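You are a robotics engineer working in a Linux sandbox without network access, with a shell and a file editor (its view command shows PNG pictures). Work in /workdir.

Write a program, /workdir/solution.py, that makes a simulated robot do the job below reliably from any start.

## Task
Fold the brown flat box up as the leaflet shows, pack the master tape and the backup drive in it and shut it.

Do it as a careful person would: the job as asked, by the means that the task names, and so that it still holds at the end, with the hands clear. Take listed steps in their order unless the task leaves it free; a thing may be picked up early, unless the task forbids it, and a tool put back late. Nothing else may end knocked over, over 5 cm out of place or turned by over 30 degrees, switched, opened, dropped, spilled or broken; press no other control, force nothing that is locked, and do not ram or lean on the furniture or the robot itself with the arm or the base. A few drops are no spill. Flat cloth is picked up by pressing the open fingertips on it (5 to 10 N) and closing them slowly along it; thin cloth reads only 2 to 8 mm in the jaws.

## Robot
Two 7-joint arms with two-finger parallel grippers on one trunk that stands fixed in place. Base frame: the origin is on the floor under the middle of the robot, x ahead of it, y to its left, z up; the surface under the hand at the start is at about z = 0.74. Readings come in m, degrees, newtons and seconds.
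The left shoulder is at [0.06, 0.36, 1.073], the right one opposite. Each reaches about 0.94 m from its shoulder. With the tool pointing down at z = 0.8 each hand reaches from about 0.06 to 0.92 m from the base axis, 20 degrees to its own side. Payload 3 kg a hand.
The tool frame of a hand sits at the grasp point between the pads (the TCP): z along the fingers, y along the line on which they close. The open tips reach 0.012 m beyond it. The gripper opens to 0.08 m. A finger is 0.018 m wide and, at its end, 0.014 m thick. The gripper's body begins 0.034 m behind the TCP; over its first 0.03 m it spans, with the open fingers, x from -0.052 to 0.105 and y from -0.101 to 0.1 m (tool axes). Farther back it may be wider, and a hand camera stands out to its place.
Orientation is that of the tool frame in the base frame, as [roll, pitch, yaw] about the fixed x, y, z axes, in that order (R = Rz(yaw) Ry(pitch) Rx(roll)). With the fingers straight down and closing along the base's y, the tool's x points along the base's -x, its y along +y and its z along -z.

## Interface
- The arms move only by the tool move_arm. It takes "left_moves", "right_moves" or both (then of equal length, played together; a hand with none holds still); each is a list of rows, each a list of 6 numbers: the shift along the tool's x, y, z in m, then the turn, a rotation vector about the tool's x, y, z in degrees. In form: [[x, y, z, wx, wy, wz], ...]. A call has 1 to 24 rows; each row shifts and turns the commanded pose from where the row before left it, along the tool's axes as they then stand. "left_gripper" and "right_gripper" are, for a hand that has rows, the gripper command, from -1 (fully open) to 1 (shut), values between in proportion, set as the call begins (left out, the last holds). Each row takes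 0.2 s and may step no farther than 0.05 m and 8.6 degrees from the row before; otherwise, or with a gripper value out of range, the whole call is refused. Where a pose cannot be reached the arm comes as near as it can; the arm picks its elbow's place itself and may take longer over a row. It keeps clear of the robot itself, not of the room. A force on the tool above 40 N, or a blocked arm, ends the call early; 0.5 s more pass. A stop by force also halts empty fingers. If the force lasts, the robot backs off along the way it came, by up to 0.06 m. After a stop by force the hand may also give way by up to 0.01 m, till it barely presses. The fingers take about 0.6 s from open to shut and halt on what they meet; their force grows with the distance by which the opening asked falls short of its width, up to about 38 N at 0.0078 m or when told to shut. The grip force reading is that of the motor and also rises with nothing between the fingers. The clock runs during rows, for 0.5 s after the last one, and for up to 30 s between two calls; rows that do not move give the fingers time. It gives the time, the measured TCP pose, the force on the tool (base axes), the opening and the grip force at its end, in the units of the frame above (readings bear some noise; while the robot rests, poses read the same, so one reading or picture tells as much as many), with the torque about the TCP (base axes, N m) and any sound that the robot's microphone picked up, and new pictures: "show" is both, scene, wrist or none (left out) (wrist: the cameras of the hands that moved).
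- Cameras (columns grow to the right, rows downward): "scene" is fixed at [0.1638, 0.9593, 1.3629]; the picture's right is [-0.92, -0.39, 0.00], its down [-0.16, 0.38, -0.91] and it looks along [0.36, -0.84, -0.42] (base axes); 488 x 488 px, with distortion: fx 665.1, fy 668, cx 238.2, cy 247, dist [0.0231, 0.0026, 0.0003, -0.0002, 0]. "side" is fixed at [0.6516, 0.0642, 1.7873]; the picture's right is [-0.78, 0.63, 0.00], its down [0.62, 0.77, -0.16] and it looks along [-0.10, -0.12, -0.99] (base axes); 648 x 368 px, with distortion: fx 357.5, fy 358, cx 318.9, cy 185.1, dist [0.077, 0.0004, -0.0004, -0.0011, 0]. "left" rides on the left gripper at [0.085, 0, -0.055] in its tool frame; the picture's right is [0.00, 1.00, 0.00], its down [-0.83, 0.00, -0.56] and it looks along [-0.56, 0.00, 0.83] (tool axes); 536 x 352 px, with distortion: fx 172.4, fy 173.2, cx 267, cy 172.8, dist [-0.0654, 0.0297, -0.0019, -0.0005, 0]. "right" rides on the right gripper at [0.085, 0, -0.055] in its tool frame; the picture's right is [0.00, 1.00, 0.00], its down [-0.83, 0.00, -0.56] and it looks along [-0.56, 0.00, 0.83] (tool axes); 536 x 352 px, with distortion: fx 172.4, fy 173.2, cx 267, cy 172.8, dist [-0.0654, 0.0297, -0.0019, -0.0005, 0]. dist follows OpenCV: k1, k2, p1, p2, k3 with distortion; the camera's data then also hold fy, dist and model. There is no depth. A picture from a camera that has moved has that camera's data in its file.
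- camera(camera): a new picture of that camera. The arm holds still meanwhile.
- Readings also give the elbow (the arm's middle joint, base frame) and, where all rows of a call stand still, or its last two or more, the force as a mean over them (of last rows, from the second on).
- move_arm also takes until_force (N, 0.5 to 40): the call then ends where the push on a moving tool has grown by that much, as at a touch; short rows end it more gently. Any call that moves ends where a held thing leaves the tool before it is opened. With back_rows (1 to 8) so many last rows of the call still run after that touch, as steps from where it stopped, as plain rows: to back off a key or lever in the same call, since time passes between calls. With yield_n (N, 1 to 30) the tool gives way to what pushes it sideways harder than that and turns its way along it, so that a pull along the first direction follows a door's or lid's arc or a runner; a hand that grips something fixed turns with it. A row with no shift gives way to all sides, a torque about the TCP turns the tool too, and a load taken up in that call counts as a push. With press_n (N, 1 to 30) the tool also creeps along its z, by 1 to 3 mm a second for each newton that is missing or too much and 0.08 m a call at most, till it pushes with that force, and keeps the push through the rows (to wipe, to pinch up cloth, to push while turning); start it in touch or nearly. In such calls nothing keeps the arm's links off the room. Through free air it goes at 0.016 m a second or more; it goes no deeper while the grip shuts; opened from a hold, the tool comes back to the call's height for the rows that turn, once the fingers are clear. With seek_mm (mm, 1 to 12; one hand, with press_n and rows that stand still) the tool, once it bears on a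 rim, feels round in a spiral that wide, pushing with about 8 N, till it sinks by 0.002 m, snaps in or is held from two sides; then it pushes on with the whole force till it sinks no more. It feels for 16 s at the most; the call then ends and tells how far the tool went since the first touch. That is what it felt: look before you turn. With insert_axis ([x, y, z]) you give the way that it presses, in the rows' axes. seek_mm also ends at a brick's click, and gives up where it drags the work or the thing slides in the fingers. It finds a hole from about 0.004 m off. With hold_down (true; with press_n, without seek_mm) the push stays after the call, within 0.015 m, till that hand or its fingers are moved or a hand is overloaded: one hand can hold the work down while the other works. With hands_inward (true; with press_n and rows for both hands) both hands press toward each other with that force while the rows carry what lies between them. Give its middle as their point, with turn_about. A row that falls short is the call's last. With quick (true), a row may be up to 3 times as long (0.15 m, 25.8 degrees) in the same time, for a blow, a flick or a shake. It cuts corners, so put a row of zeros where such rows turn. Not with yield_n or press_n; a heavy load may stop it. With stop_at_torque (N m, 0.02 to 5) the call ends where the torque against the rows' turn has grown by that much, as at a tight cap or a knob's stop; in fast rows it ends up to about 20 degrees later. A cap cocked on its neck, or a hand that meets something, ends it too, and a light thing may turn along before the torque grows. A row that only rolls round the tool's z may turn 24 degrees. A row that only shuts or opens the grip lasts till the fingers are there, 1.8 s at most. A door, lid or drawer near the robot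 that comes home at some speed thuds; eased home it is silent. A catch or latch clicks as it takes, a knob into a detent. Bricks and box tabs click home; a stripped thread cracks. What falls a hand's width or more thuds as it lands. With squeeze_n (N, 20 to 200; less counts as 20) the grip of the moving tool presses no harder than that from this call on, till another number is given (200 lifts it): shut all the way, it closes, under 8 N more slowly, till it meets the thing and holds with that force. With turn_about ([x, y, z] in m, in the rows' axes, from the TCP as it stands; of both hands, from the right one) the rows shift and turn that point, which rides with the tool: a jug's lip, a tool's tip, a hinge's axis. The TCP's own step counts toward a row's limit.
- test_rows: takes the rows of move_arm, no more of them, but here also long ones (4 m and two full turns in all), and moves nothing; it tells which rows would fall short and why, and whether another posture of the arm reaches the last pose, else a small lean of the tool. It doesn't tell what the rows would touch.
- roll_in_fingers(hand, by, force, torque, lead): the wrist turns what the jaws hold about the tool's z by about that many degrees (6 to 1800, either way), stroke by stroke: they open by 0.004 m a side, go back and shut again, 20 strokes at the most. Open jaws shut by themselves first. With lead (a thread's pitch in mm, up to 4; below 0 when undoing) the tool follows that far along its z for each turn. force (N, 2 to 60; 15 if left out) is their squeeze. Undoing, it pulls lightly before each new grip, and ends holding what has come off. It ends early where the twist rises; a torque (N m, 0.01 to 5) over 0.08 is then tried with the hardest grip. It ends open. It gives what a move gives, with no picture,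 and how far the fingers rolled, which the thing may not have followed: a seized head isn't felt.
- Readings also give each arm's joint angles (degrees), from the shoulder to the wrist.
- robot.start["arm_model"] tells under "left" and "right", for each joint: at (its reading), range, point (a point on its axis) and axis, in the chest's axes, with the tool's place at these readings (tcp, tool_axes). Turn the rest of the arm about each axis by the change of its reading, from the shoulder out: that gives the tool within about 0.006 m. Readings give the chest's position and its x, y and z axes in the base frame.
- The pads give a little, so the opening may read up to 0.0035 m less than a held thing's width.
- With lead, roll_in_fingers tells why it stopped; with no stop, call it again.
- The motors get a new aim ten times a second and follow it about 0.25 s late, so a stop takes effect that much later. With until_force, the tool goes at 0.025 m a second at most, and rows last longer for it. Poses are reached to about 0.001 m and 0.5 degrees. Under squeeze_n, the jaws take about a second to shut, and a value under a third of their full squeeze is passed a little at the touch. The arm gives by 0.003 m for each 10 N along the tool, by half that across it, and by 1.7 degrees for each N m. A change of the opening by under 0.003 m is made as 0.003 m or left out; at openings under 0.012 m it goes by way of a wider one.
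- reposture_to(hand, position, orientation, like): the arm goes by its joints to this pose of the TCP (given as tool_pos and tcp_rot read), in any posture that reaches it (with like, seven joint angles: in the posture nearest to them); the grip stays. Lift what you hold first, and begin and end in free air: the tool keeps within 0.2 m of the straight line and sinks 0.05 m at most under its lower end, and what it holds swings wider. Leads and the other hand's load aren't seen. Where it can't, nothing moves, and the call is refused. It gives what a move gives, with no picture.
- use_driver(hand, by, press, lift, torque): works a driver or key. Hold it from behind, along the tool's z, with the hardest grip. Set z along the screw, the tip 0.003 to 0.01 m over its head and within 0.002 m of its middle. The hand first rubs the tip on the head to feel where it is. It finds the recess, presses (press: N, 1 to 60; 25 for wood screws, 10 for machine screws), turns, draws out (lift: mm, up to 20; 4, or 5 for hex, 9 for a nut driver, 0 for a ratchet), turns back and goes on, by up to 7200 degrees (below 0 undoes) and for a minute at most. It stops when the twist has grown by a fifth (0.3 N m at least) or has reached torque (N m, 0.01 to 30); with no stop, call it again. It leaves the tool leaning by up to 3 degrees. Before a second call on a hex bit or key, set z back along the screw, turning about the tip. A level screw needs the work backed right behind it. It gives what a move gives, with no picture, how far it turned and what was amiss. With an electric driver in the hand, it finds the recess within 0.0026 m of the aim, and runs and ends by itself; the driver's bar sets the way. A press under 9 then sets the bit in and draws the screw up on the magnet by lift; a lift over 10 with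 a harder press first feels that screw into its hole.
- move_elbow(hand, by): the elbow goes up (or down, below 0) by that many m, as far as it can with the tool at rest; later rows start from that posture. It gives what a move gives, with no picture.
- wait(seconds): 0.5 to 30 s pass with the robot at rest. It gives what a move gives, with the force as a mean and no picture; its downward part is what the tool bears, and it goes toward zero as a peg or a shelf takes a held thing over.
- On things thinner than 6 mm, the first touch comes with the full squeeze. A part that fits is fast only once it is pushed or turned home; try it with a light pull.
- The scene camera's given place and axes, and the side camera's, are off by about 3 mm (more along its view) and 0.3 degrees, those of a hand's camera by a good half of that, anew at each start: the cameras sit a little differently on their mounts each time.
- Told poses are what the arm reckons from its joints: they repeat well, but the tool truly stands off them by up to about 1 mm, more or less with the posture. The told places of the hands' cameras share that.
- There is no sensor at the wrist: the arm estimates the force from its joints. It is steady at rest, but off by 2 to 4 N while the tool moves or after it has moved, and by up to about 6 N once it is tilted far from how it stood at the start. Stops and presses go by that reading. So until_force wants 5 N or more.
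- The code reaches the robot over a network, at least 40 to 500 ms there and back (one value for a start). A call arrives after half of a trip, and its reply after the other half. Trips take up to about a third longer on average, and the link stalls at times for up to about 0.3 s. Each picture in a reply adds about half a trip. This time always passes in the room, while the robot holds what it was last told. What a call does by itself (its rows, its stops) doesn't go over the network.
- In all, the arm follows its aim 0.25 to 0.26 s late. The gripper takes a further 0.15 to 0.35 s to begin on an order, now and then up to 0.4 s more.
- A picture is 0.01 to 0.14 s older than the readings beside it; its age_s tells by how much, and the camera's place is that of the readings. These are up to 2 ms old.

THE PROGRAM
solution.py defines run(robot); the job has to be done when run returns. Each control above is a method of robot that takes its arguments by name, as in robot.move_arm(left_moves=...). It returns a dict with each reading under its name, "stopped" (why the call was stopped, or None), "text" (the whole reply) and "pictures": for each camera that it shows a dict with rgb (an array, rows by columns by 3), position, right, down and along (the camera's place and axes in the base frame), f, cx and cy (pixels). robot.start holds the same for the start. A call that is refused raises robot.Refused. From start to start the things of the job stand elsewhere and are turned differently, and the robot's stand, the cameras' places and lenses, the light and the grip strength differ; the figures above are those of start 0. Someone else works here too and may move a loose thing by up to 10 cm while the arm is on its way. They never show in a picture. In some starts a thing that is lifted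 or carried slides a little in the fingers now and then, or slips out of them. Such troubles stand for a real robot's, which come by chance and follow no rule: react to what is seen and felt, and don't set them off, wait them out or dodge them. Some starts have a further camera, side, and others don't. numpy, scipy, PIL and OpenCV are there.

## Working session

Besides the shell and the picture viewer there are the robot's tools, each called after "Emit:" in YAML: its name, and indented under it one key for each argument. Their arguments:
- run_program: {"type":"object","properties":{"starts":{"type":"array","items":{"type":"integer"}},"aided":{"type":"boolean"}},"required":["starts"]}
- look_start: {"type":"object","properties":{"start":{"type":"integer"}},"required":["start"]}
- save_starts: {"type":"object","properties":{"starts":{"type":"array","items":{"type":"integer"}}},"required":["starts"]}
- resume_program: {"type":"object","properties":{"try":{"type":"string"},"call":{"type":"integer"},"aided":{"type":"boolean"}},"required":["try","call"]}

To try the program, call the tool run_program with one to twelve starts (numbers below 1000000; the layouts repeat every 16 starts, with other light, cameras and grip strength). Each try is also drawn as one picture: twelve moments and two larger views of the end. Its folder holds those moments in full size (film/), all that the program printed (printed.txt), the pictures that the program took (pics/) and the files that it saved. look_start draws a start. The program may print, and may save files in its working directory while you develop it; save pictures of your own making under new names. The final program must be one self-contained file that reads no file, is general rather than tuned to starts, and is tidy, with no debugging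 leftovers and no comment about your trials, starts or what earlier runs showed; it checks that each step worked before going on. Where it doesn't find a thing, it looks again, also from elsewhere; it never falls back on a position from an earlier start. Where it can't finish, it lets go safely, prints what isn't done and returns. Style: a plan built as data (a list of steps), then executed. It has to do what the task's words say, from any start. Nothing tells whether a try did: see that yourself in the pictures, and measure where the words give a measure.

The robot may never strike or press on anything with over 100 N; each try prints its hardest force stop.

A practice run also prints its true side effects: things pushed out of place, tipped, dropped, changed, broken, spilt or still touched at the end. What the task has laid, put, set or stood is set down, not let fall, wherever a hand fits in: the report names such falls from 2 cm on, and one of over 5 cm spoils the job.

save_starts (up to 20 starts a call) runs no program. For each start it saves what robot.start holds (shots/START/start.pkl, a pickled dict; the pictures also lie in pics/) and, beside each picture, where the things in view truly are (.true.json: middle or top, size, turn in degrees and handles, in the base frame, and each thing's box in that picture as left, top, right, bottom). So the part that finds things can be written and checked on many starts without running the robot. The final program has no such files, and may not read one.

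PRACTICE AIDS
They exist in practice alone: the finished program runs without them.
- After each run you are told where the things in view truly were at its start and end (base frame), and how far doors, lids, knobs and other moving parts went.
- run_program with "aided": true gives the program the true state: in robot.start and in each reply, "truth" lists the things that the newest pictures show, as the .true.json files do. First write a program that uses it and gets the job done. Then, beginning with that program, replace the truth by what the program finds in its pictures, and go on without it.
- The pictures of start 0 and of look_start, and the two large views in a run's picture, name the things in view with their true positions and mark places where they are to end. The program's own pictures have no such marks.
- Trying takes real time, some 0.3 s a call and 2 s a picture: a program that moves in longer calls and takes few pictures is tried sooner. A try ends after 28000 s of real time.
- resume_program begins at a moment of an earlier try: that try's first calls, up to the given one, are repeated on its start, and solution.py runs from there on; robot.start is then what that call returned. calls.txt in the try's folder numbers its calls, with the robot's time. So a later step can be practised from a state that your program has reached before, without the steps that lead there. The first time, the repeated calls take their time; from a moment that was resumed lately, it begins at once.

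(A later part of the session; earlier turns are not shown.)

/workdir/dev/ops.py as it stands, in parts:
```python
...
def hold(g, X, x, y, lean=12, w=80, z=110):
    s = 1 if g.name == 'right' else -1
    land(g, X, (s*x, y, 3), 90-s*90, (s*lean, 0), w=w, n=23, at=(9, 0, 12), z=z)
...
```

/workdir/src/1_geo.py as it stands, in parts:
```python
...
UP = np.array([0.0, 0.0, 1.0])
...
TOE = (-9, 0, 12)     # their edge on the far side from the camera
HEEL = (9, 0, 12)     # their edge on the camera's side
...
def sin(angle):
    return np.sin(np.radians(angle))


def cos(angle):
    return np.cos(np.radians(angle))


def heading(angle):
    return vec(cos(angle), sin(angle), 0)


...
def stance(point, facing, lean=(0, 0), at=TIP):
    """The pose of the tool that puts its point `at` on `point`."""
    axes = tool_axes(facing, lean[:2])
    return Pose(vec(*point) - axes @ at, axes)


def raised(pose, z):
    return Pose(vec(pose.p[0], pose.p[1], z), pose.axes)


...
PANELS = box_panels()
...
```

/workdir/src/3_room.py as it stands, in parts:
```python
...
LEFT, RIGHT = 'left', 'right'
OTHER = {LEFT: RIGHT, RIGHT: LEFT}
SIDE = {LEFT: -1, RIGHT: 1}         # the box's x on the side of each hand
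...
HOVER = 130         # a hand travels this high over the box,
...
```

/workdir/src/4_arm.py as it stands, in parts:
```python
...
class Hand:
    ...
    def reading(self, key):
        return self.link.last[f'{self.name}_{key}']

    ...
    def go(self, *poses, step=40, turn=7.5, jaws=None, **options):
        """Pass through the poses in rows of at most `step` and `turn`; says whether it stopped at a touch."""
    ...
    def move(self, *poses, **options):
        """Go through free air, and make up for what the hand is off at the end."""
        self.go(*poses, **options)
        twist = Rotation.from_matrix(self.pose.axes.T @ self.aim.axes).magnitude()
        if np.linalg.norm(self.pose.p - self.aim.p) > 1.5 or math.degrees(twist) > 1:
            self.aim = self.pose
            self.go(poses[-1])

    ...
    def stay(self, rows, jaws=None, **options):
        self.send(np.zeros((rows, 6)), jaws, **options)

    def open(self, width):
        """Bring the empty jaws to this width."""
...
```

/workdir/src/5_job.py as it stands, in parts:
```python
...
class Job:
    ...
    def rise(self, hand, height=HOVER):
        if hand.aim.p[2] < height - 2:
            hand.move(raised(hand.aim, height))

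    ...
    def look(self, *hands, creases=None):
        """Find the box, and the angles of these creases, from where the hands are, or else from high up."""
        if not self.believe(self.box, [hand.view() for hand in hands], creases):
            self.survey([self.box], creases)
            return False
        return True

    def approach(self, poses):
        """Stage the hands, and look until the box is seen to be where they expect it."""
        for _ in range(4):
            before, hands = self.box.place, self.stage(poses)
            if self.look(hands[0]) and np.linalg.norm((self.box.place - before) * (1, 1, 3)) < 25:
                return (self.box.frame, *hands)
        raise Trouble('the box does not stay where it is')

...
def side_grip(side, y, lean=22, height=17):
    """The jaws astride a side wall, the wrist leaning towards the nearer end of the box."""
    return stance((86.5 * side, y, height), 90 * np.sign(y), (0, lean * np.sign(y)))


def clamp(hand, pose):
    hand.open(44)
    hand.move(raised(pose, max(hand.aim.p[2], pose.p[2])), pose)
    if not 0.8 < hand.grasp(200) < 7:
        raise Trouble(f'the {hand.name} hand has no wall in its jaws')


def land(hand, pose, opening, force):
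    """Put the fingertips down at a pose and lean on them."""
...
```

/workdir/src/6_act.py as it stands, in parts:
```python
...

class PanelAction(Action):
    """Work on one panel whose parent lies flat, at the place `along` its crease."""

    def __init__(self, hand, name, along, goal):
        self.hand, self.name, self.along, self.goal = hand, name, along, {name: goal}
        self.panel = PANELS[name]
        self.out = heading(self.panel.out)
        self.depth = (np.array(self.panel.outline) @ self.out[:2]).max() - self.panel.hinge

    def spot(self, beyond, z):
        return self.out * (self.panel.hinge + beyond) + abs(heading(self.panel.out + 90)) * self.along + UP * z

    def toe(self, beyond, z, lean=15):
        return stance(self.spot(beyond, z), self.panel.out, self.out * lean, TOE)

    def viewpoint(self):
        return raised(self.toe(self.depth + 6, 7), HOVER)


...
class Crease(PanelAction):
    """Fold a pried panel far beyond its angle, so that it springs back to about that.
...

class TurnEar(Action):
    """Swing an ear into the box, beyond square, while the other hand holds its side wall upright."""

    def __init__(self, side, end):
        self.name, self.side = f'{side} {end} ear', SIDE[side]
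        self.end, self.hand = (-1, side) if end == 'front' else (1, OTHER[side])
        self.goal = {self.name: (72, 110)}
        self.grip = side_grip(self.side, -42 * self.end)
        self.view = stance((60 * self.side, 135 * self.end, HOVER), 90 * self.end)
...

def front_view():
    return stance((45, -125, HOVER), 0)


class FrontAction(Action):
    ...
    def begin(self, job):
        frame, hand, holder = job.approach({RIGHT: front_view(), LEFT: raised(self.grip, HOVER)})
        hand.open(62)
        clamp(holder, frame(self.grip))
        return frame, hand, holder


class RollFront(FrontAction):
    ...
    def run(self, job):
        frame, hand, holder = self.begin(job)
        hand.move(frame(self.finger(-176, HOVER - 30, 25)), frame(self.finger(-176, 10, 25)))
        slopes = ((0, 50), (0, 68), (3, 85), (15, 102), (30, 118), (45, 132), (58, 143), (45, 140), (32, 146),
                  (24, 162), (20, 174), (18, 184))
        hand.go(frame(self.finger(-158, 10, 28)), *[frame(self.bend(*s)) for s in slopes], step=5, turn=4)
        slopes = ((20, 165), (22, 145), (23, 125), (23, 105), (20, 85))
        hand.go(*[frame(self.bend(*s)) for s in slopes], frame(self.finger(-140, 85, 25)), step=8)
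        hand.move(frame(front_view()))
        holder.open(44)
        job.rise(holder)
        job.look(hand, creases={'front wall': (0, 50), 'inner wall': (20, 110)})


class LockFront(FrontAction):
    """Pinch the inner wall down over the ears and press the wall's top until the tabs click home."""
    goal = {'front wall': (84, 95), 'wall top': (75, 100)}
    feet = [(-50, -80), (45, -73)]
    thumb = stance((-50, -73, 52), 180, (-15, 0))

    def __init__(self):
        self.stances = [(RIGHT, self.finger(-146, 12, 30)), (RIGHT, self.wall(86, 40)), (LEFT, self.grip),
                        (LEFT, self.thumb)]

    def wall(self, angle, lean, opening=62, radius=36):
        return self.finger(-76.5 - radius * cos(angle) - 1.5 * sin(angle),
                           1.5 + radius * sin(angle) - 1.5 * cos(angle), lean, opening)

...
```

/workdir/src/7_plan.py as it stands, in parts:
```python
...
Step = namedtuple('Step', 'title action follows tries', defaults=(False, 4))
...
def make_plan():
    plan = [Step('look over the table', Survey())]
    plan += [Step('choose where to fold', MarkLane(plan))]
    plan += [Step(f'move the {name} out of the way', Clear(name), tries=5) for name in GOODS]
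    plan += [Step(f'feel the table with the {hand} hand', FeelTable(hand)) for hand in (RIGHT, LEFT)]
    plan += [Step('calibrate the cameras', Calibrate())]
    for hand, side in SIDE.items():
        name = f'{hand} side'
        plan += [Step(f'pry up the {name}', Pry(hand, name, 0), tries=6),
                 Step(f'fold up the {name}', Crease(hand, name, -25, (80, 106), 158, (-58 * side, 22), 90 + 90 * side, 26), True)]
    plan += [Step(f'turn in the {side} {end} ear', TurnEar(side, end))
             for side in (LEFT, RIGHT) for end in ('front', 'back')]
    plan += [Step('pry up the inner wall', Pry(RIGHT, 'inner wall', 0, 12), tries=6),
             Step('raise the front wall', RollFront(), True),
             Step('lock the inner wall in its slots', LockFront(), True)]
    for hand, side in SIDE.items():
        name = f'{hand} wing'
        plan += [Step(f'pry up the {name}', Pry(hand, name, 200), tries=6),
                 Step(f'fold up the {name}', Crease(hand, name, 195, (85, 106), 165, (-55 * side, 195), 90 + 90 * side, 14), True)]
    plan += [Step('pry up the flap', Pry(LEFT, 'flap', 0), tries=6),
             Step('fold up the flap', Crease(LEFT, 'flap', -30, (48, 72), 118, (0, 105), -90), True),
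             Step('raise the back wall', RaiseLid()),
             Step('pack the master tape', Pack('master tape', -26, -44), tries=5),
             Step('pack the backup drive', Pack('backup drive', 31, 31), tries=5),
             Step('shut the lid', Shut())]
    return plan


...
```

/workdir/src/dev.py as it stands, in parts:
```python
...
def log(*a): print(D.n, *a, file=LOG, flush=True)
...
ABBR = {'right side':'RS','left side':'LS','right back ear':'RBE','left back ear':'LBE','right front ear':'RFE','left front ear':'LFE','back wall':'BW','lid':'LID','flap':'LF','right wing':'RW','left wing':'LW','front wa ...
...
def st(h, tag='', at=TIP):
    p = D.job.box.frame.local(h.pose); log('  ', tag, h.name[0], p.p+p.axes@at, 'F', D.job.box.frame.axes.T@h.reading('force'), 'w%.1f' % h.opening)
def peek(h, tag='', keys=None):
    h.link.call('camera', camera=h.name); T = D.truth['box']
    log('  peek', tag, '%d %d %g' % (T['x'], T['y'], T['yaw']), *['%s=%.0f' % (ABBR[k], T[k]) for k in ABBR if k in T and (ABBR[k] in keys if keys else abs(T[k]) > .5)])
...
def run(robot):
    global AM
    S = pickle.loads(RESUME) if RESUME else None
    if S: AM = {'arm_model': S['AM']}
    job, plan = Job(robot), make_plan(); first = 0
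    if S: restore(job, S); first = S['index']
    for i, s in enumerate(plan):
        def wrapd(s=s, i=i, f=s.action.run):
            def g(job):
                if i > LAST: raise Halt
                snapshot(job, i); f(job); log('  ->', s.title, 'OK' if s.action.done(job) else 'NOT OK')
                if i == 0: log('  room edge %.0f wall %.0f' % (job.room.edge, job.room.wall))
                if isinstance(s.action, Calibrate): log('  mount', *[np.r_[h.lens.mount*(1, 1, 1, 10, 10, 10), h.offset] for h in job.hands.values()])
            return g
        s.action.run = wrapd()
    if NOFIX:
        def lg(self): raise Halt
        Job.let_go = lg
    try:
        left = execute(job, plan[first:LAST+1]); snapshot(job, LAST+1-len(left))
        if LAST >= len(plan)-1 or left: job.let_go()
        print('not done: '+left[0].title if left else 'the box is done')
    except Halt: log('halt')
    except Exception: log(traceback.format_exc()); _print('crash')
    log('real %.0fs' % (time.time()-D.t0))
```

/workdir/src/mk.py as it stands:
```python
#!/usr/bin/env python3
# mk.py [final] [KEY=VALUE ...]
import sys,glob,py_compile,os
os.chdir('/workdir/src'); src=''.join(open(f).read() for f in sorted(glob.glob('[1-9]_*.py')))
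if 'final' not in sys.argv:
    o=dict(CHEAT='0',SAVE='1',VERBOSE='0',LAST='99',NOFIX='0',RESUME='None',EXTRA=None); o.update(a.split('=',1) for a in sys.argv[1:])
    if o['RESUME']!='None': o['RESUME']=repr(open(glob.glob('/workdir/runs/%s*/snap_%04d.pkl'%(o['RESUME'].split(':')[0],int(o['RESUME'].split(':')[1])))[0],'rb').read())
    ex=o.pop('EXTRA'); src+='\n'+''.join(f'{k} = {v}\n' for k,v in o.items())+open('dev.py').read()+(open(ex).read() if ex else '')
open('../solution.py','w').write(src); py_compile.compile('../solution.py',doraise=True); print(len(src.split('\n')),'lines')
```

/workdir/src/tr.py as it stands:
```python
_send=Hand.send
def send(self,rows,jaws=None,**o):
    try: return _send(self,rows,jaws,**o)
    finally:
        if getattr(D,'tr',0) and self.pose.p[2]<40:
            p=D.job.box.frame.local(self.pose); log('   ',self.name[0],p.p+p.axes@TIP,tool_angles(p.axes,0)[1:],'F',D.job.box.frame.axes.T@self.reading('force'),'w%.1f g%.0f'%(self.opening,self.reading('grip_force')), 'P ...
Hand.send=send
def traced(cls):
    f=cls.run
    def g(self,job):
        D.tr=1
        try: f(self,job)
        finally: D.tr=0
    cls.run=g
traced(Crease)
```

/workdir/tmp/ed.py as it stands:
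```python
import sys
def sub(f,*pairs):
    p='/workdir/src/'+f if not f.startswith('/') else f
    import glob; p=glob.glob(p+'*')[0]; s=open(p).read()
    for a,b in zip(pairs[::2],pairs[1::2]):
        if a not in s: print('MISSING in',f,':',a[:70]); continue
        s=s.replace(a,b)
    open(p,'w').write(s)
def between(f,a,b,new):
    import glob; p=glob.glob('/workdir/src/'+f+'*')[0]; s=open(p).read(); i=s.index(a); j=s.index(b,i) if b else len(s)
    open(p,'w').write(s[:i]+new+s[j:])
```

Emit:
resume_program:
  try: "070_start7"
  call: 71
  aided: true

```text
start 7: the program ran to its end; ended at 257 s after 93 calls; force stops 0; side effects: none; picture: runs/071_start7/film.png
truly, at the start (base frame, m): brown flat box middle [0.533, -0.047, 0.741], turned -93.0 degrees; master tape middle [0.555, 0.146, 0.748], turned -15.0 degrees; brown flat box inside top [0.535, -0.047, 0.743], turned -93.0 degrees; backup drive middle [0.78, 0.147, 0.749], turned -132.0 degrees; brown flat box right back ear middle [0.624, -0.16, 0.741], turned to 0.0 degrees (shut 90.0, open 0.0); brown flat box right lid wing middle [0.721, -0.156, 0.741], turned to 0.0 degrees (shut 90.0, open 0.0); brown flat box right side middle [0.527, -0.155, 0.741], turned to 0.0 degrees (shut 90.0, open 0.0); brown flat box back wall middle [0.631, -0.052, 0.741], turned to -0.0 degrees (shut 90.0, open 0.0); brown flat box lid middle [0.724, -0.058, 0.741], turned to 0.0 degrees (shut 90.0, open 0.0); purple strip knob middle [0.508, 0.328, 0.749], turned -110.0 degrees; brown strip knob middle [0.568, 0.276, 0.749], turned -80.0 degrees; brown flat box right front ear middle [0.426, -0.149, 0.741], turned to -0.0 degrees (shut 90.0, open 0.0); orange fader cap middle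 [0.568, 0.328, 0.748], turned -105.0 degrees; brown strip knob middle [0.508, 0.38, 0.749], turned -125.0 degrees; brown flat box lid flap middle [0.812, -0.063, 0.741], turned to 0.0 degrees (shut 90.0, open 0.0); red key cap middle [0.568, 0.38, 0.747], turned -78.0 degrees
truly, at the end (base frame, m): brown flat box middle [0.535, -0.046, 0.742], turned -94.0 degrees; master tape middle [0.49, 0.231, 0.748], turned 90.0 degrees; brown flat box inside top [0.537, -0.046, 0.743], turned -94.0 degrees; backup drive middle [0.779, 0.238, 0.749], turned -90.0 degrees; brown flat box left lid wing middle [0.735, 0.039, 0.742], turned to 3.0 degrees (shut 90.0, open 0.0); brown flat box left back ear middle [0.64, 0.055, 0.742], turned to 0.1 degrees (shut 90.0, open 0.0); brown flat box lid middle [0.726, -0.059, 0.741], turned to 0.0 degrees (shut 90.0, open 0.0); brown flat box lid flap middle [0.815, -0.064, 0.742], turned to 0.1 degrees (shut 90.0, open 0.0); brown flat box back wall middle [0.633, -0.053, 0.742], turned to -0.1 degrees (shut 90.0, open 0.0); brown flat box left side middle [0.542, 0.062, 0.742], turned to 0.4 degrees (shut 90.0, open 0.0); brown flat box right side middle [0.528, -0.154, 0.743], turned to 5.1 degrees (shut 90.0, open 0.0); brown flat box right front ear middle [0.428, -0.148, 0.743], turned to 0.1 degrees (shut 90.0, open 0.0); leaflet middle [0.757, -0.454, 0.873], turned -94.0 degrees; yellow key cap middle [0.628, 0.276, 0.747], turned -78.0 degrees; brown flat box right lid wing middle [0.723, -0.157, 0.742], turned to 0.3 degrees (shut 90.0, open 0.0); brown flat box right back ear middle [0.626, -0.16, 0.744], turned to 0.2 degrees (shut 90.0, open 0.0)
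truly, parts that move: brown flat box right back ear turns from 90 (shut) to 0 (open) degrees: 0 at the start, 0 to 0.2 on the way, 0.2 at the end; brown flat box right lid wing turns from 90 (shut) to 0 (open) degrees: 0 at the start, 0 to 0.3 on the way, 0.3 at the end; brown flat box right side turns from 90 (shut) to 0 (open) degrees: 0 at the start, 0 to 23.2 on the way, 5.1 at the end; brown flat box back wall turns from 90 (shut) to 0 (open) degrees: -0 at the start, -0.1 to 0.1 on the way, -0.1 at the end; brown flat box lid turns from 90 (shut) to 0 (open) degrees: 0 at the start, -0.1 to 0.1 on the way, 0 at the end; brown flat box right front ear turns from 90 (shut) to 0 (open) degrees: -0 at the start, -0 to 0.1 on the way, 0.1 at the end; brown flat box lid flap turns from 90 (shut) to 0 (open) degrees: 0 at the start, 0 to 0.1 on the way, 0.1 at the end; brown flat box left back ear turns from 90 (shut) to 0 (open) degrees: 0 at the start, 0 to 0.1 on the way, 0.1 at the end
crash
```

```bash
cd /workdir; ./L
```

```text
== runs/071_start7
71 == left side
75 see box 1 [531 -46 -94] q0.90 err [-1.9 0.1 -0.8] 
82 beside l [-134.7 -25.9 1.2] F [-3.2 1.1 1.7] w0.0
83 in l [-128 -25.8 0.5] F [-10.7 1.9 2.5] w0.0
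84 down l [-128.2 -25.5 -0.7] F [-14.5 -5.1 22.9] w0.0
85 a10 l [-128 -25.8 4.4] F [-9.1 3.2 0.8] w0.0
86 peek 533 -47 -93 LS=7
87 a20 l [-126.7 -25.9 10.7] F [-11.3 -1.1 -0.7] w0.0
88 peek 533 -47 -93 LS=13
89 a32 l [-119.2 -26 19.6] F [-0.8 0.6 0.2] w0.0
90 peek 534 -47 -93 LS=0
91 a45 l [-113.6 -25.7 26 ] F [-0.4 1.6 1.7] w0.0
92 peek 534 -47 -93 LS=0
97 see box 1 [531 -45 -94] q0.93 err [-1.6 1.7 -0.9] LS 3/0 
97 == right side
102 see box 1 [533 -46 -93] q0.90 err [-0.4 1.3 -0.2] 
111 beside r [134.2 -25.6 1.1] F [0.8 -3 2.6] w0.0
112 in r [129.4 -25.8 0.9] F [13.5 -4.2 6.3] w0.0
113 down r [129.5 -25.2 -0.3] F [17.7 -6.9 26.9] w0.0
114 a10 r [128.5 -25.6 5.3] F [10.8 -2.2 1.7] w0.0
115 peek 534 -46 -94 RS=8
116 a20 r [127.4 -25.2 11 ] F [10.8 -3 -1.4] w0.0
117 peek 534 -46 -94 RS=14
118 a32 r [124.5 -24.7 18.9] F [12.7 -2.8 2.9] w0.0
119 peek 535 -46 -94 RS=23
120 a45 r [113.5 -26.1 27.1] F [1.6 -2.2 -0.2] w0.0
121 peek 535 -46 -94 RS=5
125 see box 1 [533 -46 -93] q0.88 err [-0.7 0.4 0.6] RS 5/5 
125 == left wing
134 see box 1 [534 -45 -94] q0.92 err [-0 1.5 0 ] 
144 beside l [-120.3 195 0.9] F [-1.6 -0.2 2.3] w0.0
145 in l [-116.7 196.4 1.3] F [-13.5 -1.3 4.6] w0.0
146 down l [-116.7 197.2 0.2] F [-15.2 -7.7 17.8] w0.0
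147 a10 l [-116.4 197 3.4] F [-11.3 2.2 -0.1] w0.0
148 peek 536 -46 -94 LW=5
149 a20 l [-115.8 196.8 7.6] F [-14.2 2 0 ] w0.0
150 peek 536 -46 -94 LW=11
151 a32 l [-113.6 196.6 14 ] F [-13.2 1 2 ] w0.0
152 peek 536 -47 -94 LW=19
153 a45 l [-102.9 195.3 19.8] F [-3.2 0.8 1.3] w0.0
154 peek 536 -47 -94 LW=3
158 see box 1 [536 -44 -94] q0.91 err [0.5 1.9 -0.2] LW 2/3 
158 == flap
163 REFUSED reposture_to was refused: it found no way there; nothing moved
164 Traceback (most recent call last):
 File "solution.py", line 600, in call
 reply = getattr(self.robot, control)(**arguments)
 ~~~~~~~~~~~~^^
Refused: it found no way there; nothing moved
The above exception was the direct cause of the following exception:
Traceback (most recent call last):
 File "solution.py", line 687, in fly
 stopped = self.link.call(
 ~~~~~~~~~~~~~~^
 File "solution.py", line 1544, in call
 try: r = _call(self, control, **kw)
 ~~~~~^^^^^^^^^^^^^^^^^^^^^
 File "solution.py", line 602, in call
 raise Trouble(f'{control} was refused: {refusal}') from refusal
<run_path>.Trouble: reposture_to was refused: it found no way there; nothing moved
During handling of the above exception, another exception occurred:
Traceback (most recent call last):
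 File "solution.py", line 1623, in run
 left = execute(job, plan[first:LAST+1]); snapshot(job, LAST+1-len(left))
 File "solution.py", line 1645, in exp
 log('==',n); lift(job,C[n])
 ~~~~^^^^^^^^^^
 File "solution.py", line 1631, in lift
 frame, hand, holder = job.approach({self.hand: self.viewpoint(), OTHER[self.hand]: raised(self.hold, HOVER)})
 ~~~~~~~~~~~~^^^^^^^^^^^^^^^^^^^^^^^^^^^^^^^^^^^^^^^^^^^^^^^^^^^^^^^^^^^^^^^^^^^^^^^^^^^
 File "solution.py", line 845, in approach
 before, hands = self.box.place, self.stage(poses)
 ~~~~~~~~~~^^^^^^^
 File "solution.py", line 792, in stage
 self.travel(self.hands[name], pose)
 ~~~~~~~~~~~^^^^^^^^^^^^^^^^^^^^^^^^
 File "solution.py", line 776, in travel
 hand.fly(raised(pose, max(pose.p[2], height)), self.room.wall if self.room else -650)
 ~~~~~~~~^^^^^^^^^^^^^^^^^^^^^^^^^^^^^^^^^^^^^^^^^^^^^^^^^^^^^^^^^^^^^^^^^^^^^^^^^^^^^
 File "solution.py", line 692, in fly
 return self.move(pose)
 ~~~~~~~~~^^^^^^
 File "solution.py", line 675, in move
 self.go(*poses, **options)
 ~~~~~~~^^^^^^^^^^^^^^^^^^^
 File "solution.py", line 670, in go
 raise Trouble(f'the {self.name} hand fell short')
<run_path>.Trouble: the left hand fell short
164 real 84s
```

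```bash
cd /workdir/src; cat > x.py <<'EOF'
def lift(job,self,down=0,push=6,lean0=0,lean1=0,n=3,path=(18,36,54)):
    k=ABBR[self.name]; keys=[k,'FW','WT'] if k=='IW' else [k]; L=self.depth
    frame, hand, holder = job.approach({self.hand: self.viewpoint(), OTHER[self.hand]: raised(self.hold, HOVER)})
    hand.open(0); land(holder, frame(self.hold), 80, 27); hand.move(frame(self.viewpoint()))
    for i in range(n):
        hand.move(frame(self.toe(L+6,25,lean0)),frame(self.toe(L+6,0.5,lean0)))
        hand.go(frame(self.toe(L-push,0.5,lean0)),step=6)
        if down: hand.go(frame(self.toe(L-push,1-down/3.3,lean0)),step=6)
        st(hand,'in',TOE)
        E=lambda a: frame(self.toe((L-push)*cos(a)+1.5*sin(a),(L-push)*sin(a),np.interp(a,(10,54),(lean0,lean1))))
        hand.go(*[E(t) for t in path],step=30); st(hand,'up',TOE); peek(hand,'',keys)
        hand.go(frame(self.toe(L+8,36,0)),step=15); peek(hand,'rest',keys)
        if D.truth['box'][self.name]>12: break
    hand.move(frame(self.viewpoint())); job.rise(holder); job.look(hand, creases={self.name: (0, 60)})
def exp(job,plan):
    C={s.action.name:s.action for s in make_plan() if isinstance(s.action,Crease)}
    for n,kw in (('left side',{}),('right side',dict(down=20)),('left wing',dict(push=4))):
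        log('==',n,kw); lift(job,C[n],**kw)
    raise Halt
execute=exp
EOF
./mk.py RESUME=065:71 EXTRA=x.py SAVE=0; sed -i 's/log(traceback.format_exc())/log(traceback.format_exc()[-700:])/' dev.py
```

```text
1649 lines
```

Emit:
resume_program:
  try: "071_start7"
  call: 71
  aided: true

```text
start 7: the program ran to its end; ended at 221 s after 68 calls; force stops 0; side effects: none; picture: runs/072_start7/film.png
truly, at the start (base frame, m): brown flat box middle [0.533, -0.047, 0.741], turned -93.0 degrees; master tape middle [0.555, 0.146, 0.748], turned -15.0 degrees; brown flat box inside top [0.535, -0.047, 0.743], turned -93.0 degrees; backup drive middle [0.78, 0.147, 0.749], turned -132.0 degrees; brown flat box right back ear middle [0.624, -0.16, 0.741], turned to 0.0 degrees (shut 90.0, open 0.0); brown flat box right lid wing middle [0.721, -0.156, 0.741], turned to 0.0 degrees (shut 90.0, open 0.0); brown flat box right side middle [0.527, -0.155, 0.741], turned to 0.0 degrees (shut 90.0, open 0.0); brown flat box back wall middle [0.631, -0.052, 0.741], turned to -0.0 degrees (shut 90.0, open 0.0); brown flat box lid middle [0.724, -0.058, 0.741], turned to 0.0 degrees (shut 90.0, open 0.0); purple strip knob middle [0.508, 0.328, 0.749], turned -110.0 degrees; brown strip knob middle [0.568, 0.276, 0.749], turned -80.0 degrees; brown flat box right front ear middle [0.426, -0.149, 0.741], turned to -0.0 degrees (shut 90.0, open 0.0); orange fader cap middle [0.568, 0.328, 0.748], turned -105.0 degrees; brown strip knob middle [0.508, 0.38, 0.749], turned -125.0 degrees; brown flat box lid flap middle [0.812, -0.063, 0.741], turned to 0.0 degrees (shut 90.0, open 0.0); red key cap middle [0.568, 0.38, 0.747], turned -78.0 degrees
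truly, at the end (base frame, m): brown flat box middle [0.536, -0.046, 0.742], turned -94.0 degrees; master tape middle [0.49, 0.231, 0.748], turned 90.0 degrees; brown flat box inside top [0.538, -0.046, 0.743], turned -94.0 degrees; backup drive middle [0.779, 0.238, 0.749], turned -90.0 degrees; brown flat box left lid wing middle [0.736, 0.039, 0.746], turned to 15.5 degrees (shut 90.0, open 0.0); brown flat box lid middle [0.727, -0.058, 0.741], turned to 0.0 degrees (shut 90.0, open 0.0); brown flat box right lid wing middle [0.724, -0.156, 0.742], turned to 0.3 degrees (shut 90.0, open 0.0); brown flat box left back ear middle [0.641, 0.054, 0.748], turned to 0.0 degrees (shut 90.0, open 0.0); brown flat box lid flap middle [0.816, -0.064, 0.742], turned to 0.1 degrees (shut 90.0, open 0.0); brown flat box right back ear middle [0.627, -0.158, 0.749], turned to 0.2 degrees (shut 90.0, open 0.0); brown flat box back wall middle [0.634, -0.052, 0.742], turned to -0.1 degrees (shut 90.0, open 0.0); brown flat box left side middle [0.543, 0.061, 0.748], turned to 17.6 degrees (shut 90.0, open 0.0); brown flat box right side middle [0.53, -0.153, 0.749], turned to 20.5 degrees (shut 90.0, open 0.0); yellow key cap middle [0.628, 0.276, 0.747], turned -78.0 degrees; brown strip knob middle [0.568, 0.276, 0.749], turned -80.0 degrees; white strip knob middle [0.628, 0.328, 0.749], turned -65.0 degrees
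truly, parts that move: brown flat box right back ear turns from 90 (shut) to 0 (open) degrees: 0 at the start, 0 to 0.2 on the way, 0.2 at the end; brown flat box right lid wing turns from 90 (shut) to 0 (open) degrees: 0 at the start, 0 to 0.3 on the way, 0.3 at the end; brown flat box right side turns from 90 (shut) to 0 (open) degrees: 0 at the start, 0 to 49.4 on the way, 20.5 at the end; brown flat box back wall turns from 90 (shut) to 0 (open) degrees: -0 at the start, -0.1 to 0.2 on the way, -0.1 at the end; brown flat box lid turns from 90 (shut) to 0 (open) degrees: 0 at the start, -0.1 to 0.1 on the way, 0 at the end; brown flat box right front ear turns from 90 (shut) to 0 (open) degrees: -0 at the start, -0 to 0.1 on the way, 0.1 at the end; brown flat box lid flap turns from 90 (shut) to 0 (open) degrees: 0 at the start, 0 to 0.1 on the way, 0.1 at the end; brown flat box left back ear turns from 90 (shut) to 0 (open) degrees: 0 at the start, 0 to 0.1 on the way, 0 at the end
```

```bash
cd /workdir; ./L
```

```text
== runs/072_start7
71 == left side {}
75 see box 1 [531 -46 -94] q0.90 err [-1.9 0.1 -0.8] 
83 in l [-128 -25.5 0.5] F [-11.4 0.9 2.2] w0.0
84 up l [-114.9 -25.2 31 ] F [-13.6 -2 7.8] w0.0
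85 peek 533 -47 -93 LS=45
87 peek rest 534 -47 -93 LS=18
90 see box 1 [531 -46 -94] q0.88 err [-1.8 1 -0.7] LS 18/18 
90 == right side {'down': 20}
95 see box 1 [532 -46 -93] q0.88 err [-0.7 1.1 -0.1] 
106 in r [129.3 -25 -0.4] F [17.7 -6.9 16.4] w0.0
107 up r [114.6 -25.6 32.2] F [15.3 -5.4 9.3] w0.0
108 peek 535 -46 -94 RS=49
110 peek rest 535 -46 -94 RS=21
113 see box 1 [533 -46 -93] q0.82 err [-1.1 1.5 -0.4] RS 18/21 
113 == left wing {'push': 4}
121 see box 1 [534 -44 -94] q0.91 err [0.4 2.7 -1 ] 
132 in l [-116.8 195.6 1 ] F [-12.3 0.4 3.3] w0.0
133 up l [-106.8 196.2 25.6] F [-12.2 0.5 4.5] w0.0
134 peek 537 -46 -94 LW=42
136 peek rest 537 -46 -94 LW=16
139 see box 1 [537 -44 -94] q0.93 err [0.6 2 -0.3] LW 14/16 
139 halt
139 real 57s
```

```bash
cd /workdir/tmp; cat > e2.py <<'EOF'
from ed import *
between('6_','class PanelAction(Action)','class TurnEar','''class Crease(Action):
    """Fold a panel far beyond its angle with the shut fingers, so that it springs back to about that.

    The fingers work at `along` on the crease and go round to the angle `peak`, where they press with
    `press`. The other hand holds the blank at `hold`.
    """

    def __init__(self, hand, name, along, goal, hold, peak, press=0):
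        self.hand, self.name, self.along, self.goal = hand, name, along, {name: goal}
        self.hold, self.peak, self.press, panel = hold, peak, press, PANELS[name]
        self.facing, self.out, self.hinge = panel.out, heading(panel.out), panel.hinge
        self.depth = (np.array(panel.outline) @ self.out[:2]).max() - self.hinge
        self.view = self.toe(self.depth + 6, HOVER - 12)
        self.stances = [(hand, self.toe(self.depth + 6, 7)), (hand, self.arc(peak)), (OTHER[hand], hold)]
        self.feet = [self.toe(self.depth - 25, 0).p[:2], hold.p[:2]]

    def toe(self, beyond, z, lean=15):
        point = self.out * (self.hinge + beyond) + abs(heading(self.facing + 90)) * self.along + UP * z
        return stance(point, self.facing, self.out * lean, TOE)

    def arc(self, angle):
        """The fingers behind the panel, and from 140 degrees on on top of its edge."""
        radius = self.depth - np.interp(angle, (100, 125, 140), (9, 6, 0))
        return self.toe(radius * cos(angle) + 1.5 * sin(angle) - np.interp(angle, (125, 140), (0, 6)),
                        1.5 + radius * sin(angle) - 1.5 * cos(angle), np.interp(angle, (100, 150), (15, 0)))

    def lift(self, frame, hand):
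        """Nothing gets under a flat panel: push on its edge and take it up by friction, before it creeps off."""
        radius = self.depth - 6
        for _ in range(4):
            hand.move(frame(self.toe(self.depth + 7, 30, 0)), frame(self.toe(self.depth + 7, 0.5, 0)))
            hand.go(frame(self.toe(radius, 0.5, 0)), frame(self.toe(radius, -4, 0)), step=6)
            push = hand.reading('force') @ frame.axes @ self.out
            if push < 11:
                radius -= min((14 - push) / 2, 4)
                hand.go(frame(self.toe(radius, 0.5, 0)), frame(self.toe(radius, -4, 0)), step=6)
            hand.go(*[frame(self.toe(radius * cos(a) + 1.5 * sin(a), radius * sin(a), 0)) for a in (18, 36, 54)])
            push = hand.reading('force') @ frame.axes @ self.out
            hand.go(frame(self.toe(self.depth + 8, 36, 0)), step=15)
            if push > 5:
                return

    def fold(self, frame, hand):
        depth, clear = self.depth, min(75, 0.56 * self.peak - 18)
        hand.move(frame(self.toe(depth + 7, 30, 8)), frame(self.toe(depth + 7, 4, 8)))
        path = [self.toe(depth - 4, 4, 8), self.toe(0.73 * depth, 0.68 * depth - 8)]
        path += [self.arc(angle) for angle in [*np.arange(50, self.peak - 5, 15), self.peak]]
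        hand.go(*map(frame, path), step=7)
        if self.press:
            hand.stay(10, press_n=self.press)
        path = [self.arc(angle) for angle in [*np.arange(self.peak - 15, clear, -15), clear]]
        hand.go(*map(frame, path + [self.toe(depth * cos(clear) + 8, depth + 14)]), step=8)

    def run(self, job):
        frame, hand, holder = job.approach({self.hand: self.view, OTHER[self.hand]: raised(self.hold, HOVER)})
        hand.open(0)
        land(holder, frame(self.hold), 80, 27)
        if job.box.state[self.name] < 14:
            self.lift(frame, hand)
        self.fold(frame, hand)
        hand.move(frame(self.view))
        job.rise(holder)
        job.look(hand, creases={self.name: (0, 125)})


def holding(x, y, facing):
    """The open fingertips on the flat blank, the wrist leaning towards `facing`."""
    return stance((x, y, 3), facing, heading(facing) * 12, HEEL)


''')
between('6_','def front_view','class LockFront','''FRONT_GRIP = side_grip(-1, 42)


class RollFront(Crease):
    """Raise the front wall and bend the inner wall over, so that the jaws can straddle the two."""

    def __init__(self):
        super().__init__(RIGHT, 'inner wall', -35, (65, 115), FRONT_GRIP, 150)
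        self.goal['front wall'] = (12, 65)
        self.stances += [(RIGHT, self.toe(50, 10, 25))]
        self.feet = [(-35, -122), (0, 30)]

    def bend(self, wall, inner):
        """The fingers on the inner wall, with the front wall and the inner wall at these slopes."""
        beyond = 49.5 * (cos(wall) - 1) + 31 * cos(inner) + 1.5 * sin(inner)
        z = 1.5 + 49.5 * sin(wall) + 31 * sin(inner) - 1.5 * cos(inner)
        return self.toe(beyond, z, np.interp(inner, (70, 140, 180), (28, 22, 0)))

    def fold(self, frame, hand):
        hand.move(frame(self.toe(50, 36, 12)), frame(self.toe(50, 5, 12)))
        slopes = ((0, 50), (0, 68), (3, 85), (15, 102), (30, 118), (45, 132), (58, 143), (45, 140), (32, 146),
                  (24, 162), (20, 174), (18, 184))
        hand.go(frame(self.toe(34, 6, 14)), *[frame(self.bend(*s)) for s in slopes], step=5, turn=4)
        slopes = ((20, 165), (22, 145), (23, 125), (23, 105), (20, 85))
        hand.go(*[frame(self.bend(*s)) for s in slopes], frame(self.toe(14, 85, 25)), step=8)

    def run(self, job):
        frame, hand, holder = job.approach({RIGHT: self.view, LEFT: raised(self.hold, HOVER)})
        hand.open(0)
        clamp(holder, frame(self.hold))
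        if job.box.state['front wall'] + job.box.state['inner wall'] < 14:
            self.lift(frame, hand)
        self.fold(frame, hand)
        hand.move(frame(FRONT_VIEW))
        holder.open(44)
        job.rise(holder)
        job.look(hand, creases={'front wall': (0, 50), 'inner wall': (0, 110)})


''')
sub('6_','FRONT_GRIP = side_grip(-1, 42)','FRONT_GRIP, FRONT_VIEW = side_grip(-1, 42), stance((45, -125, HOVER), 0)',
 'class LockFront(FrontAction)','class LockFront(Action)',
 """(RIGHT, self.wall(86, 40)), (LEFT, self.grip),
                        (LEFT, self.thumb)]
""","""(RIGHT, self.wall(86, 40)), (LEFT, FRONT_GRIP),
                        (LEFT, self.thumb)]

    @staticmethod
    def finger(y, z, lean, opening=62):
        return stance((45, y, z), 0, (0, -lean), (0, opening / 2, 12))
""","""        frame, hand, holder = self.begin(job)
        hand.move(frame(self.finger(-146""","""        frame, hand, holder = job.approach({RIGHT: FRONT_VIEW, LEFT: raised(FRONT_GRIP, HOVER)})
        hand.open(62)
        clamp(holder, frame(FRONT_GRIP))
        hand.move(frame(self.finger(-146""","frame(front_view())","frame(FRONT_VIEW)")
between('7_',"    for hand, side in SIDE.items():\n        name = f'{hand} side'","             Step('raise the back wall'","""    plan += [Step(f'fold up the {hand} side',
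                  Crease(hand, f'{hand} side', -25, (80, 106), holding(-58 * side, 22, 90 + 90 * side), 158, 26))
             for hand, side in SIDE.items()]
    plan += [Step(f'turn in the {side} {end} ear', TurnEar(side, end)) for side in SIDE for end in ('front', 'back')]
    plan += [Step('raise the front wall', RollFront()),
             Step('lock the inner wall in its slots', LockFront(), True)]
    plan += [Step(f'fold up the {hand} wing',
                  Crease(hand, f'{hand} wing', 195, (85, 106), holding(-55 * side, 195, 90 + 90 * side), 165, 14))
             for hand, side in SIDE.items()]
    plan += [Step('fold up the flap', Crease(LEFT, 'flap', -30, (48, 72), holding(0, 105, -90), 118)),
""")
EOF
python3 e2.py; cd ../src; cp tr.py x.py; cat >> x.py <<'EOF'
traced(RollFront)
EOF
sed -i 's/^traced(Crease)//' x.py tr.py; ./mk.py RESUME=065:71 EXTRA=x.py LAST=14 NOFIX=1
```

```text
1606 lines
```

Emit:
resume_program:
  try: "072_start7"
  call: 71
  aided: true

```text
start 7: the program ran to its end; ended at 330 s after 106 calls; force stops 0; side effects: none; picture: runs/073_start7/film.png
truly, at the start (base frame, m): brown flat box middle [0.533, -0.047, 0.741], turned -93.0 degrees; master tape middle [0.555, 0.146, 0.748], turned -15.0 degrees; brown flat box inside top [0.535, -0.047, 0.743], turned -93.0 degrees; backup drive middle [0.78, 0.147, 0.749], turned -132.0 degrees; brown flat box right back ear middle [0.624, -0.16, 0.741], turned to 0.0 degrees (shut 90.0, open 0.0); brown flat box right lid wing middle [0.721, -0.156, 0.741], turned to 0.0 degrees (shut 90.0, open 0.0); brown flat box right side middle [0.527, -0.155, 0.741], turned to 0.0 degrees (shut 90.0, open 0.0); brown flat box back wall middle [0.631, -0.052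, 0.741], turned to -0.0 degrees (shut 90.0, open 0.0); brown flat box lid middle [0.724, -0.058, 0.741], turned to 0.0 degrees (shut 90.0, open 0.0); purple strip knob middle [0.508, 0.328, 0.749], turned -110.0 degrees; brown strip knob middle [0.568, 0.276, 0.749], turned -80.0 degrees; brown flat box right front ear middle [0.426, -0.149, 0.741], turned to -0.0 degrees (shut 90.0, open 0.0); orange fader cap middle [0.568, 0.328, 0.748], turned -105.0 degrees; brown strip knob middle [0.508, 0.38, 0.749], turned -125.0 degrees; brown flat box lid flap middle [0.812, -0.063, 0.741], turned to 0.0 degrees (shut 90.0, open 0.0); red key cap middle [0.568, 0.38, 0.747], turned -78.0 degrees
truly, at the end (base frame, m): brown flat box middle [0.555, 0.006, 0.741], turned -101.0 degrees; master tape middle [0.49, 0.231, 0.748], turned 90.0 degrees; brown flat box inside top [0.557, 0.006, 0.743], turned -101.0 degrees; backup drive middle [0.779, 0.238, 0.749], turned -90.0 degrees; brown flat box right back ear middle [0.626, -0.112, 0.762], turned to -40.2 degrees (shut 90.0, open 0.0); brown flat box right front ear middle [0.444, -0.079, 0.762], turned to -40.1 degrees (shut 90.0, open 0.0); brown flat box right side middle [0.539, -0.079, 0.763], turned to 88.1 degrees (shut 90.0, open 0.0); brown flat box back wall middle [0.652, -0.012, 0.742], turned to 0.1 degrees (shut 90.0, open 0.0); brown flat box wall top middle [0.434, 0.029, 0.742], turned to -0.0 degrees (shut 90.0, open 0.0); brown flat box inner wall middle [0.41, 0.033, 0.742], turned to -0.0 degrees (shut 90.0, open 0.0); brown flat box front wall middle [0.458, 0.024, 0.742], turned to 0.2 degrees (shut 90.0, open 0.0); brown flat box left back ear middle [0.641, 0.054, 0.764], turned to 84.1 degrees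 (shut 90.0, open 0.0); brown flat box left front ear middle [0.489, 0.08, 0.764], turned to 79.6 degrees (shut 90.0, open 0.0); brown flat box right lid wing middle [0.728, -0.126, 0.742], turned to 0.0 degrees (shut 90.0, open 0.0); brown flat box lid middle [0.743, -0.029, 0.742], turned to -0.1 degrees (shut 90.0, open 0.0); brown flat box left side middle [0.571, 0.092, 0.763], turned to 88.2 degrees (shut 90.0, open 0.0)
truly, parts that move: brown flat box right back ear turns from 90 (shut) to 0 (open) degrees: 0 at the start, -78.9 to 0.2 on the way, -40.2 at the end; brown flat box right lid wing turns from 90 (shut) to 0 (open) degrees: 0 at the start, 0 to 0 on the way, 0 at the end; brown flat box right side turns from 90 (shut) to 0 (open) degrees: 0 at the start, 0 to 161.7 on the way, 88.1 at the end; brown flat box back wall turns from 90 (shut) to 0 (open) degrees: -0 at the start, -0 to 0.2 on the way, 0.1 at the end; brown flat box lid turns from 90 (shut) to 0 (open) degrees: 0 at the start, -0.2 to 0 on the way, -0.1 at the end; brown flat box right front ear turns from 90 (shut) to 0 (open) degrees: -0 at the start, -78.9 to -0 on the way, -40.1 at the end; brown flat box lid flap turns from 90 (shut) to 0 (open) degrees: 0 at the start, 0 to 0 on the way, 0 at the end; brown flat box left back ear turns from 90 (shut) to 0 (open) degrees: 0 at the start, -78.8 to 165.6 on the way, 84.1 at the end
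  the left hand fell short
```

```bash
cd /workdir; ./L
```

```text
== runs/073_start7
71 ## fold up the left side [136s]
75 see box 1 [531 -46 -94] q0.91 err [-1.9 0.1 -0.8] 
93 see box 1 [533 -48 -93] q0.75 err [-1.5 0.9 -0.3] LS 86/88 LBE 0/-40 LFE 0/-40 
93 -> fold up the left side OK
93 ## fold up the right side [173s]
100 see box 1 [533 -48 -93] q0.82 err [-1.2 1.5 0.2] LBE 0/-40 LFE 0/-40 
118 see box 1 [534 -45 -93] q0.71 err [-0.6 2.3 -0.5] RS 84/88 RBE 0/-40 LBE 0/-40 RFE 0/-40 LFE 0/-40 
118 -> fold up the right side OK
118 ## turn in the left front ear [215s]
126 see box 1 [533 -47 -94] q0.69 err [-1.8 0.5 -0.7] RBE 0/-40 LBE 0/-40 RFE 0/-40 LFE 0/-40 
140 see box 1 [533 -46 -94] q0.76 err [-2.3 1.1 0.1] RBE 0/-40 LBE 0/-40 RFE 0/-40 LFE 79/80 
140 -> turn in the left front ear OK
140 ## turn in the left back ear [256s]
146 see box 1 [532 -47 -93] q0.70 err [-3.3 -0.3 0.7] RBE 0/-40 LBE 0/-40 RFE 0/-40 
158 see box 1 [533 -45 -93] q0.77 err [-3 1.9 0.3] RBE 0/-40 LBE 80/84 RFE 0/-40 
158 -> turn in the left back ear OK
158 ## turn in the right front ear [292s]
158 place [533 -45.1 -92.7] [47 18.5 99 -0.4] -> [560 20 -105] [32.6 56.9 99 20.9] [21 21 35]
162 see box 1 [538 -46 -93] q0.64 err [2.2 0.6 0.2] RBE 0/-40 RFE 0/-40 
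171 see box 1 [555 7 -101] q0.68 err [0.2 0.7 0.3] RBE 0/-40 RFE 0/-40 
174 REFUSED reposture_to was refused: it found no way there; nothing moved
177 ## the left hand fell short [330s]
177 halt
177 real 144s
```

```bash
cd /workdir/src; cat > x.py <<'EOF'
def exp(job,plan):
    for side,end in (('right','front'),('right','back'),('left','front')):
        self=TurnEar(side,end); self.hand=side; k=[ABBR[self.name],ABBR[side+' side']]; log('==',k)
        grip=side_grip(-self.side,-50*self.end); waiting=raised(grip,HOVER)
        frame, hand, holder = job.approach({self.hand: self.view, OTHER[self.hand]: waiting})
        hand.open(0); clamp(holder, frame(grip))
        hand.move(frame(self.push(-50, 10, 80)), frame(self.push(-50, 10)))
        for part in ((-50,-25,0,22,45),(68,90,112),(135,168)):
            hand.go(*[frame(self.push(angle)) for angle in part], step=8); st(hand); peek(hand,'',k)
        hand.go(*[frame(self.push(angle)) for angle in (135, 112, 90, 75)], frame(self.push(75, z=75)), step=12)
        hand.move(frame(self.view)); holder.open(44); job.rise(holder)
        job.look(hand, creases={self.name: (0, 130)}); peek(hand,'',k)
    raise Halt
execute=exp
EOF
./mk.py RESUME=073:118 EXTRA=x.py SAVE=0
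```

```text
1604 lines
```

Emit:
resume_program:
  try: "073_start7"
  call: 118
  aided: true

```text
start 7: the program ran to its end; ended at 321 s after 72 calls; force stops 0; side effects: none; picture: runs/074_start7/film.png
truly, at the start (base frame, m): brown flat box middle [0.533, -0.047, 0.741], turned -93.0 degrees; master tape middle [0.555, 0.146, 0.748], turned -15.0 degrees; brown flat box inside top [0.535, -0.047, 0.743], turned -93.0 degrees; backup drive middle [0.78, 0.147, 0.749], turned -132.0 degrees; brown flat box right back ear middle [0.624, -0.16, 0.741], turned to 0.0 degrees (shut 90.0, open 0.0); brown flat box right lid wing middle [0.721, -0.156, 0.741], turned to 0.0 degrees (shut 90.0, open 0.0); brown flat box right side middle [0.527, -0.155, 0.741], turned to 0.0 degrees (shut 90.0, open 0.0); brown flat box back wall middle [0.631, -0.052, 0.741], turned to -0.0 degrees (shut 90.0, open 0.0); brown flat box lid middle [0.724, -0.058, 0.741], turned to 0.0 degrees (shut 90.0, open 0.0); purple strip knob middle [0.508, 0.328, 0.749], turned -110.0 degrees; brown strip knob middle [0.568, 0.276, 0.749], turned -80.0 degrees; brown flat box right front ear middle [0.426, -0.149, 0.741], turned to -0.0 degrees (shut 90.0, open 0.0); orange fader cap middle [0.568, 0.328, 0.748], turned -105.0 degrees; brown strip knob middle [0.508, 0.38, 0.749], turned -125.0 degrees; brown flat box lid flap middle [0.812, -0.063, 0.741], turned to 0.0 degrees (shut 90.0, open 0.0); red key cap middle [0.568, 0.38, 0.747], turned -78.0 degrees
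truly, at the end (base frame, m): brown flat box middle [0.538, -0.049, 0.742], turned -93.0 degrees; master tape middle [0.49, 0.231, 0.748], turned 90.0 degrees; brown flat box inside top [0.539, -0.049, 0.743], turned -93.0 degrees; backup drive middle [0.779, 0.238, 0.749], turned -90.0 degrees; brown flat box right back ear middle [0.61, -0.115, 0.763], turned to 84.5 degrees (shut 90.0, open 0.0); brown flat box right side middle [0.534, -0.135, 0.763], turned to 89.3 degrees (shut 90.0, open 0.0); brown flat box left front ear middle [0.464, 0.018, 0.767], turned to 82.4 degrees (shut 90.0, open 0.0); brown flat box wall top middle [0.415, -0.043, 0.742], turned to -0.0 degrees (shut 90.0, open 0.0); brown flat box inner wall middle [0.39, -0.042, 0.742], turned to -0.0 degrees (shut 90.0, open 0.0); brown flat box front wall middle [0.439, -0.044, 0.742], turned to 0.2 degrees (shut 90.0, open 0.0); brown flat box back wall middle [0.636, -0.053, 0.742], turned to -0.1 degrees (shut 90.0, open 0.0); brown flat box right front ear middle [0.458, -0.105, 0.763], turned to 81.5 degrees (shut 90.0, open 0.0); brown flat box left side middle [0.542, 0.041, 0.763], turned to 81.2 degrees (shut 90.0, open 0.0); brown flat box right lid wing middle [0.727, -0.156, 0.742], turned to 0.1 degrees (shut 90.0, open 0.0); brown flat box lid middle [0.729, -0.057, 0.741], turned to 0.0 degrees (shut 90.0, open 0.0); brown flat box left back ear middle [0.634, 0.052, 0.76], turned to -38.5 degrees (shut 90.0, open 0.0)
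truly, parts that move: brown flat box right back ear turns from 90 (shut) to 0 (open) degrees: 0 at the start, -78.9 to 164.9 on the way, 84.5 at the end; brown flat box right lid wing turns from 90 (shut) to 0 (open) degrees: 0 at the start, 0 to 0.1 on the way, 0.1 at the end; brown flat box right side turns from 90 (shut) to 0 (open) degrees: 0 at the start, 0 to 161.7 on the way, 89.3 at the end; brown flat box back wall turns from 90 (shut) to 0 (open) degrees: -0 at the start, -0.1 to 0.2 on the way, -0.1 at the end; brown flat box lid turns from 90 (shut) to 0 (open) degrees: 0 at the start, -0.2 to 0 on the way, 0 at the end; brown flat box right front ear turns from 90 (shut) to 0 (open) degrees: -0 at the start, -78.9 to 159.6 on the way, 81.5 at the end; brown flat box lid flap turns from 90 (shut) to 0 (open) degrees: 0 at the start, 0 to 0 on the way, 0 at the end; brown flat box left back ear turns from 90 (shut) to 0 (open) degrees: 0 at the start, -78.8 to 0.1 on the way, -38.5 at the end
```

```bash
cd /workdir; ./L | sed 's/ [LR][BF]E 0\/-[0-9]*//g'
```

```text
== runs/074_start7
118 == ['RFE', 'RS']
126 see box 1 [535 -48 -93] q0.69 err [-0.1 -0.5 0 ] 
132 r [73.7 -112.1 24 ] F [-2.2 -0.6 0.5] w0.0
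133 peek 535 -48 -93 RS=89 RFE=42
134 r [47.4 -74.7 24.3] F [-0.8 -3.3 0.7] w0.0
135 peek 536 -49 -93 RS=91 RFE=106
136 r [61.7 -42.2 24.2] F [-0.8 -1.6 2 ] w0.0
137 peek 537 -49 -92 RS=84 RFE=160
142 see box 1 [535 -49 -92] q0.76 err [-1.1 0.3 0.6] RFE 84/82 
143 peek 536 -49 -93 RS=82 RFE=82
143 == ['RBE', 'RS']
151 see box 1 [532 -50 -93] q0.74 err [-3.9 -0.7 0.3] 
156 r [77.2 108 23.4] F [1.5 -0.8 1.6] w0.0
157 peek 538 -48 -91 RS=92 RBE=45
158 r [50.9 74.9 24.1] F [-1.7 -0.2 0.2] w0.0
159 peek 536 -49 -93 RS=92 RBE=120
160 r [63.4 45.9 24.4] F [-0.2 -0.9 0 ] w0.0
161 peek 536 -49 -93 RS=82 RBE=165
166 see box 1 [533 -50 -92] q0.79 err [-3.8 -0.5 -0 ] RBE 84/84 
167 peek 537 -49 -92 RS=80 RBE=84
167 == ['LFE', 'LS']
172 see box 1 [535 -48 -93] q0.76 err [-2.1 0.6 -0.6] 
179 l [-73.9 -111.9 24.1] F [-3.4 1.2 1.5] w0.0
180 peek 537 -50 -92 LS=90 LFE=43
181 l [-46.7 -74.6 23.8] F [-2 -1.1 2.4] w0.0
182 peek 538 -49 -93 LS=92 LFE=110
183 l [-61.1 -41.7 24.5] F [-1 0.5 2.8] w0.0
184 peek 538 -49 -93 LS=83 LFE=161
189 see box 1 [535 -46 -92] q0.81 err [-2.7 2.9 0.6] LFE 87/82 
190 peek 538 -49 -93 LS=81 LFE=82
190 halt
190 real 131s
```

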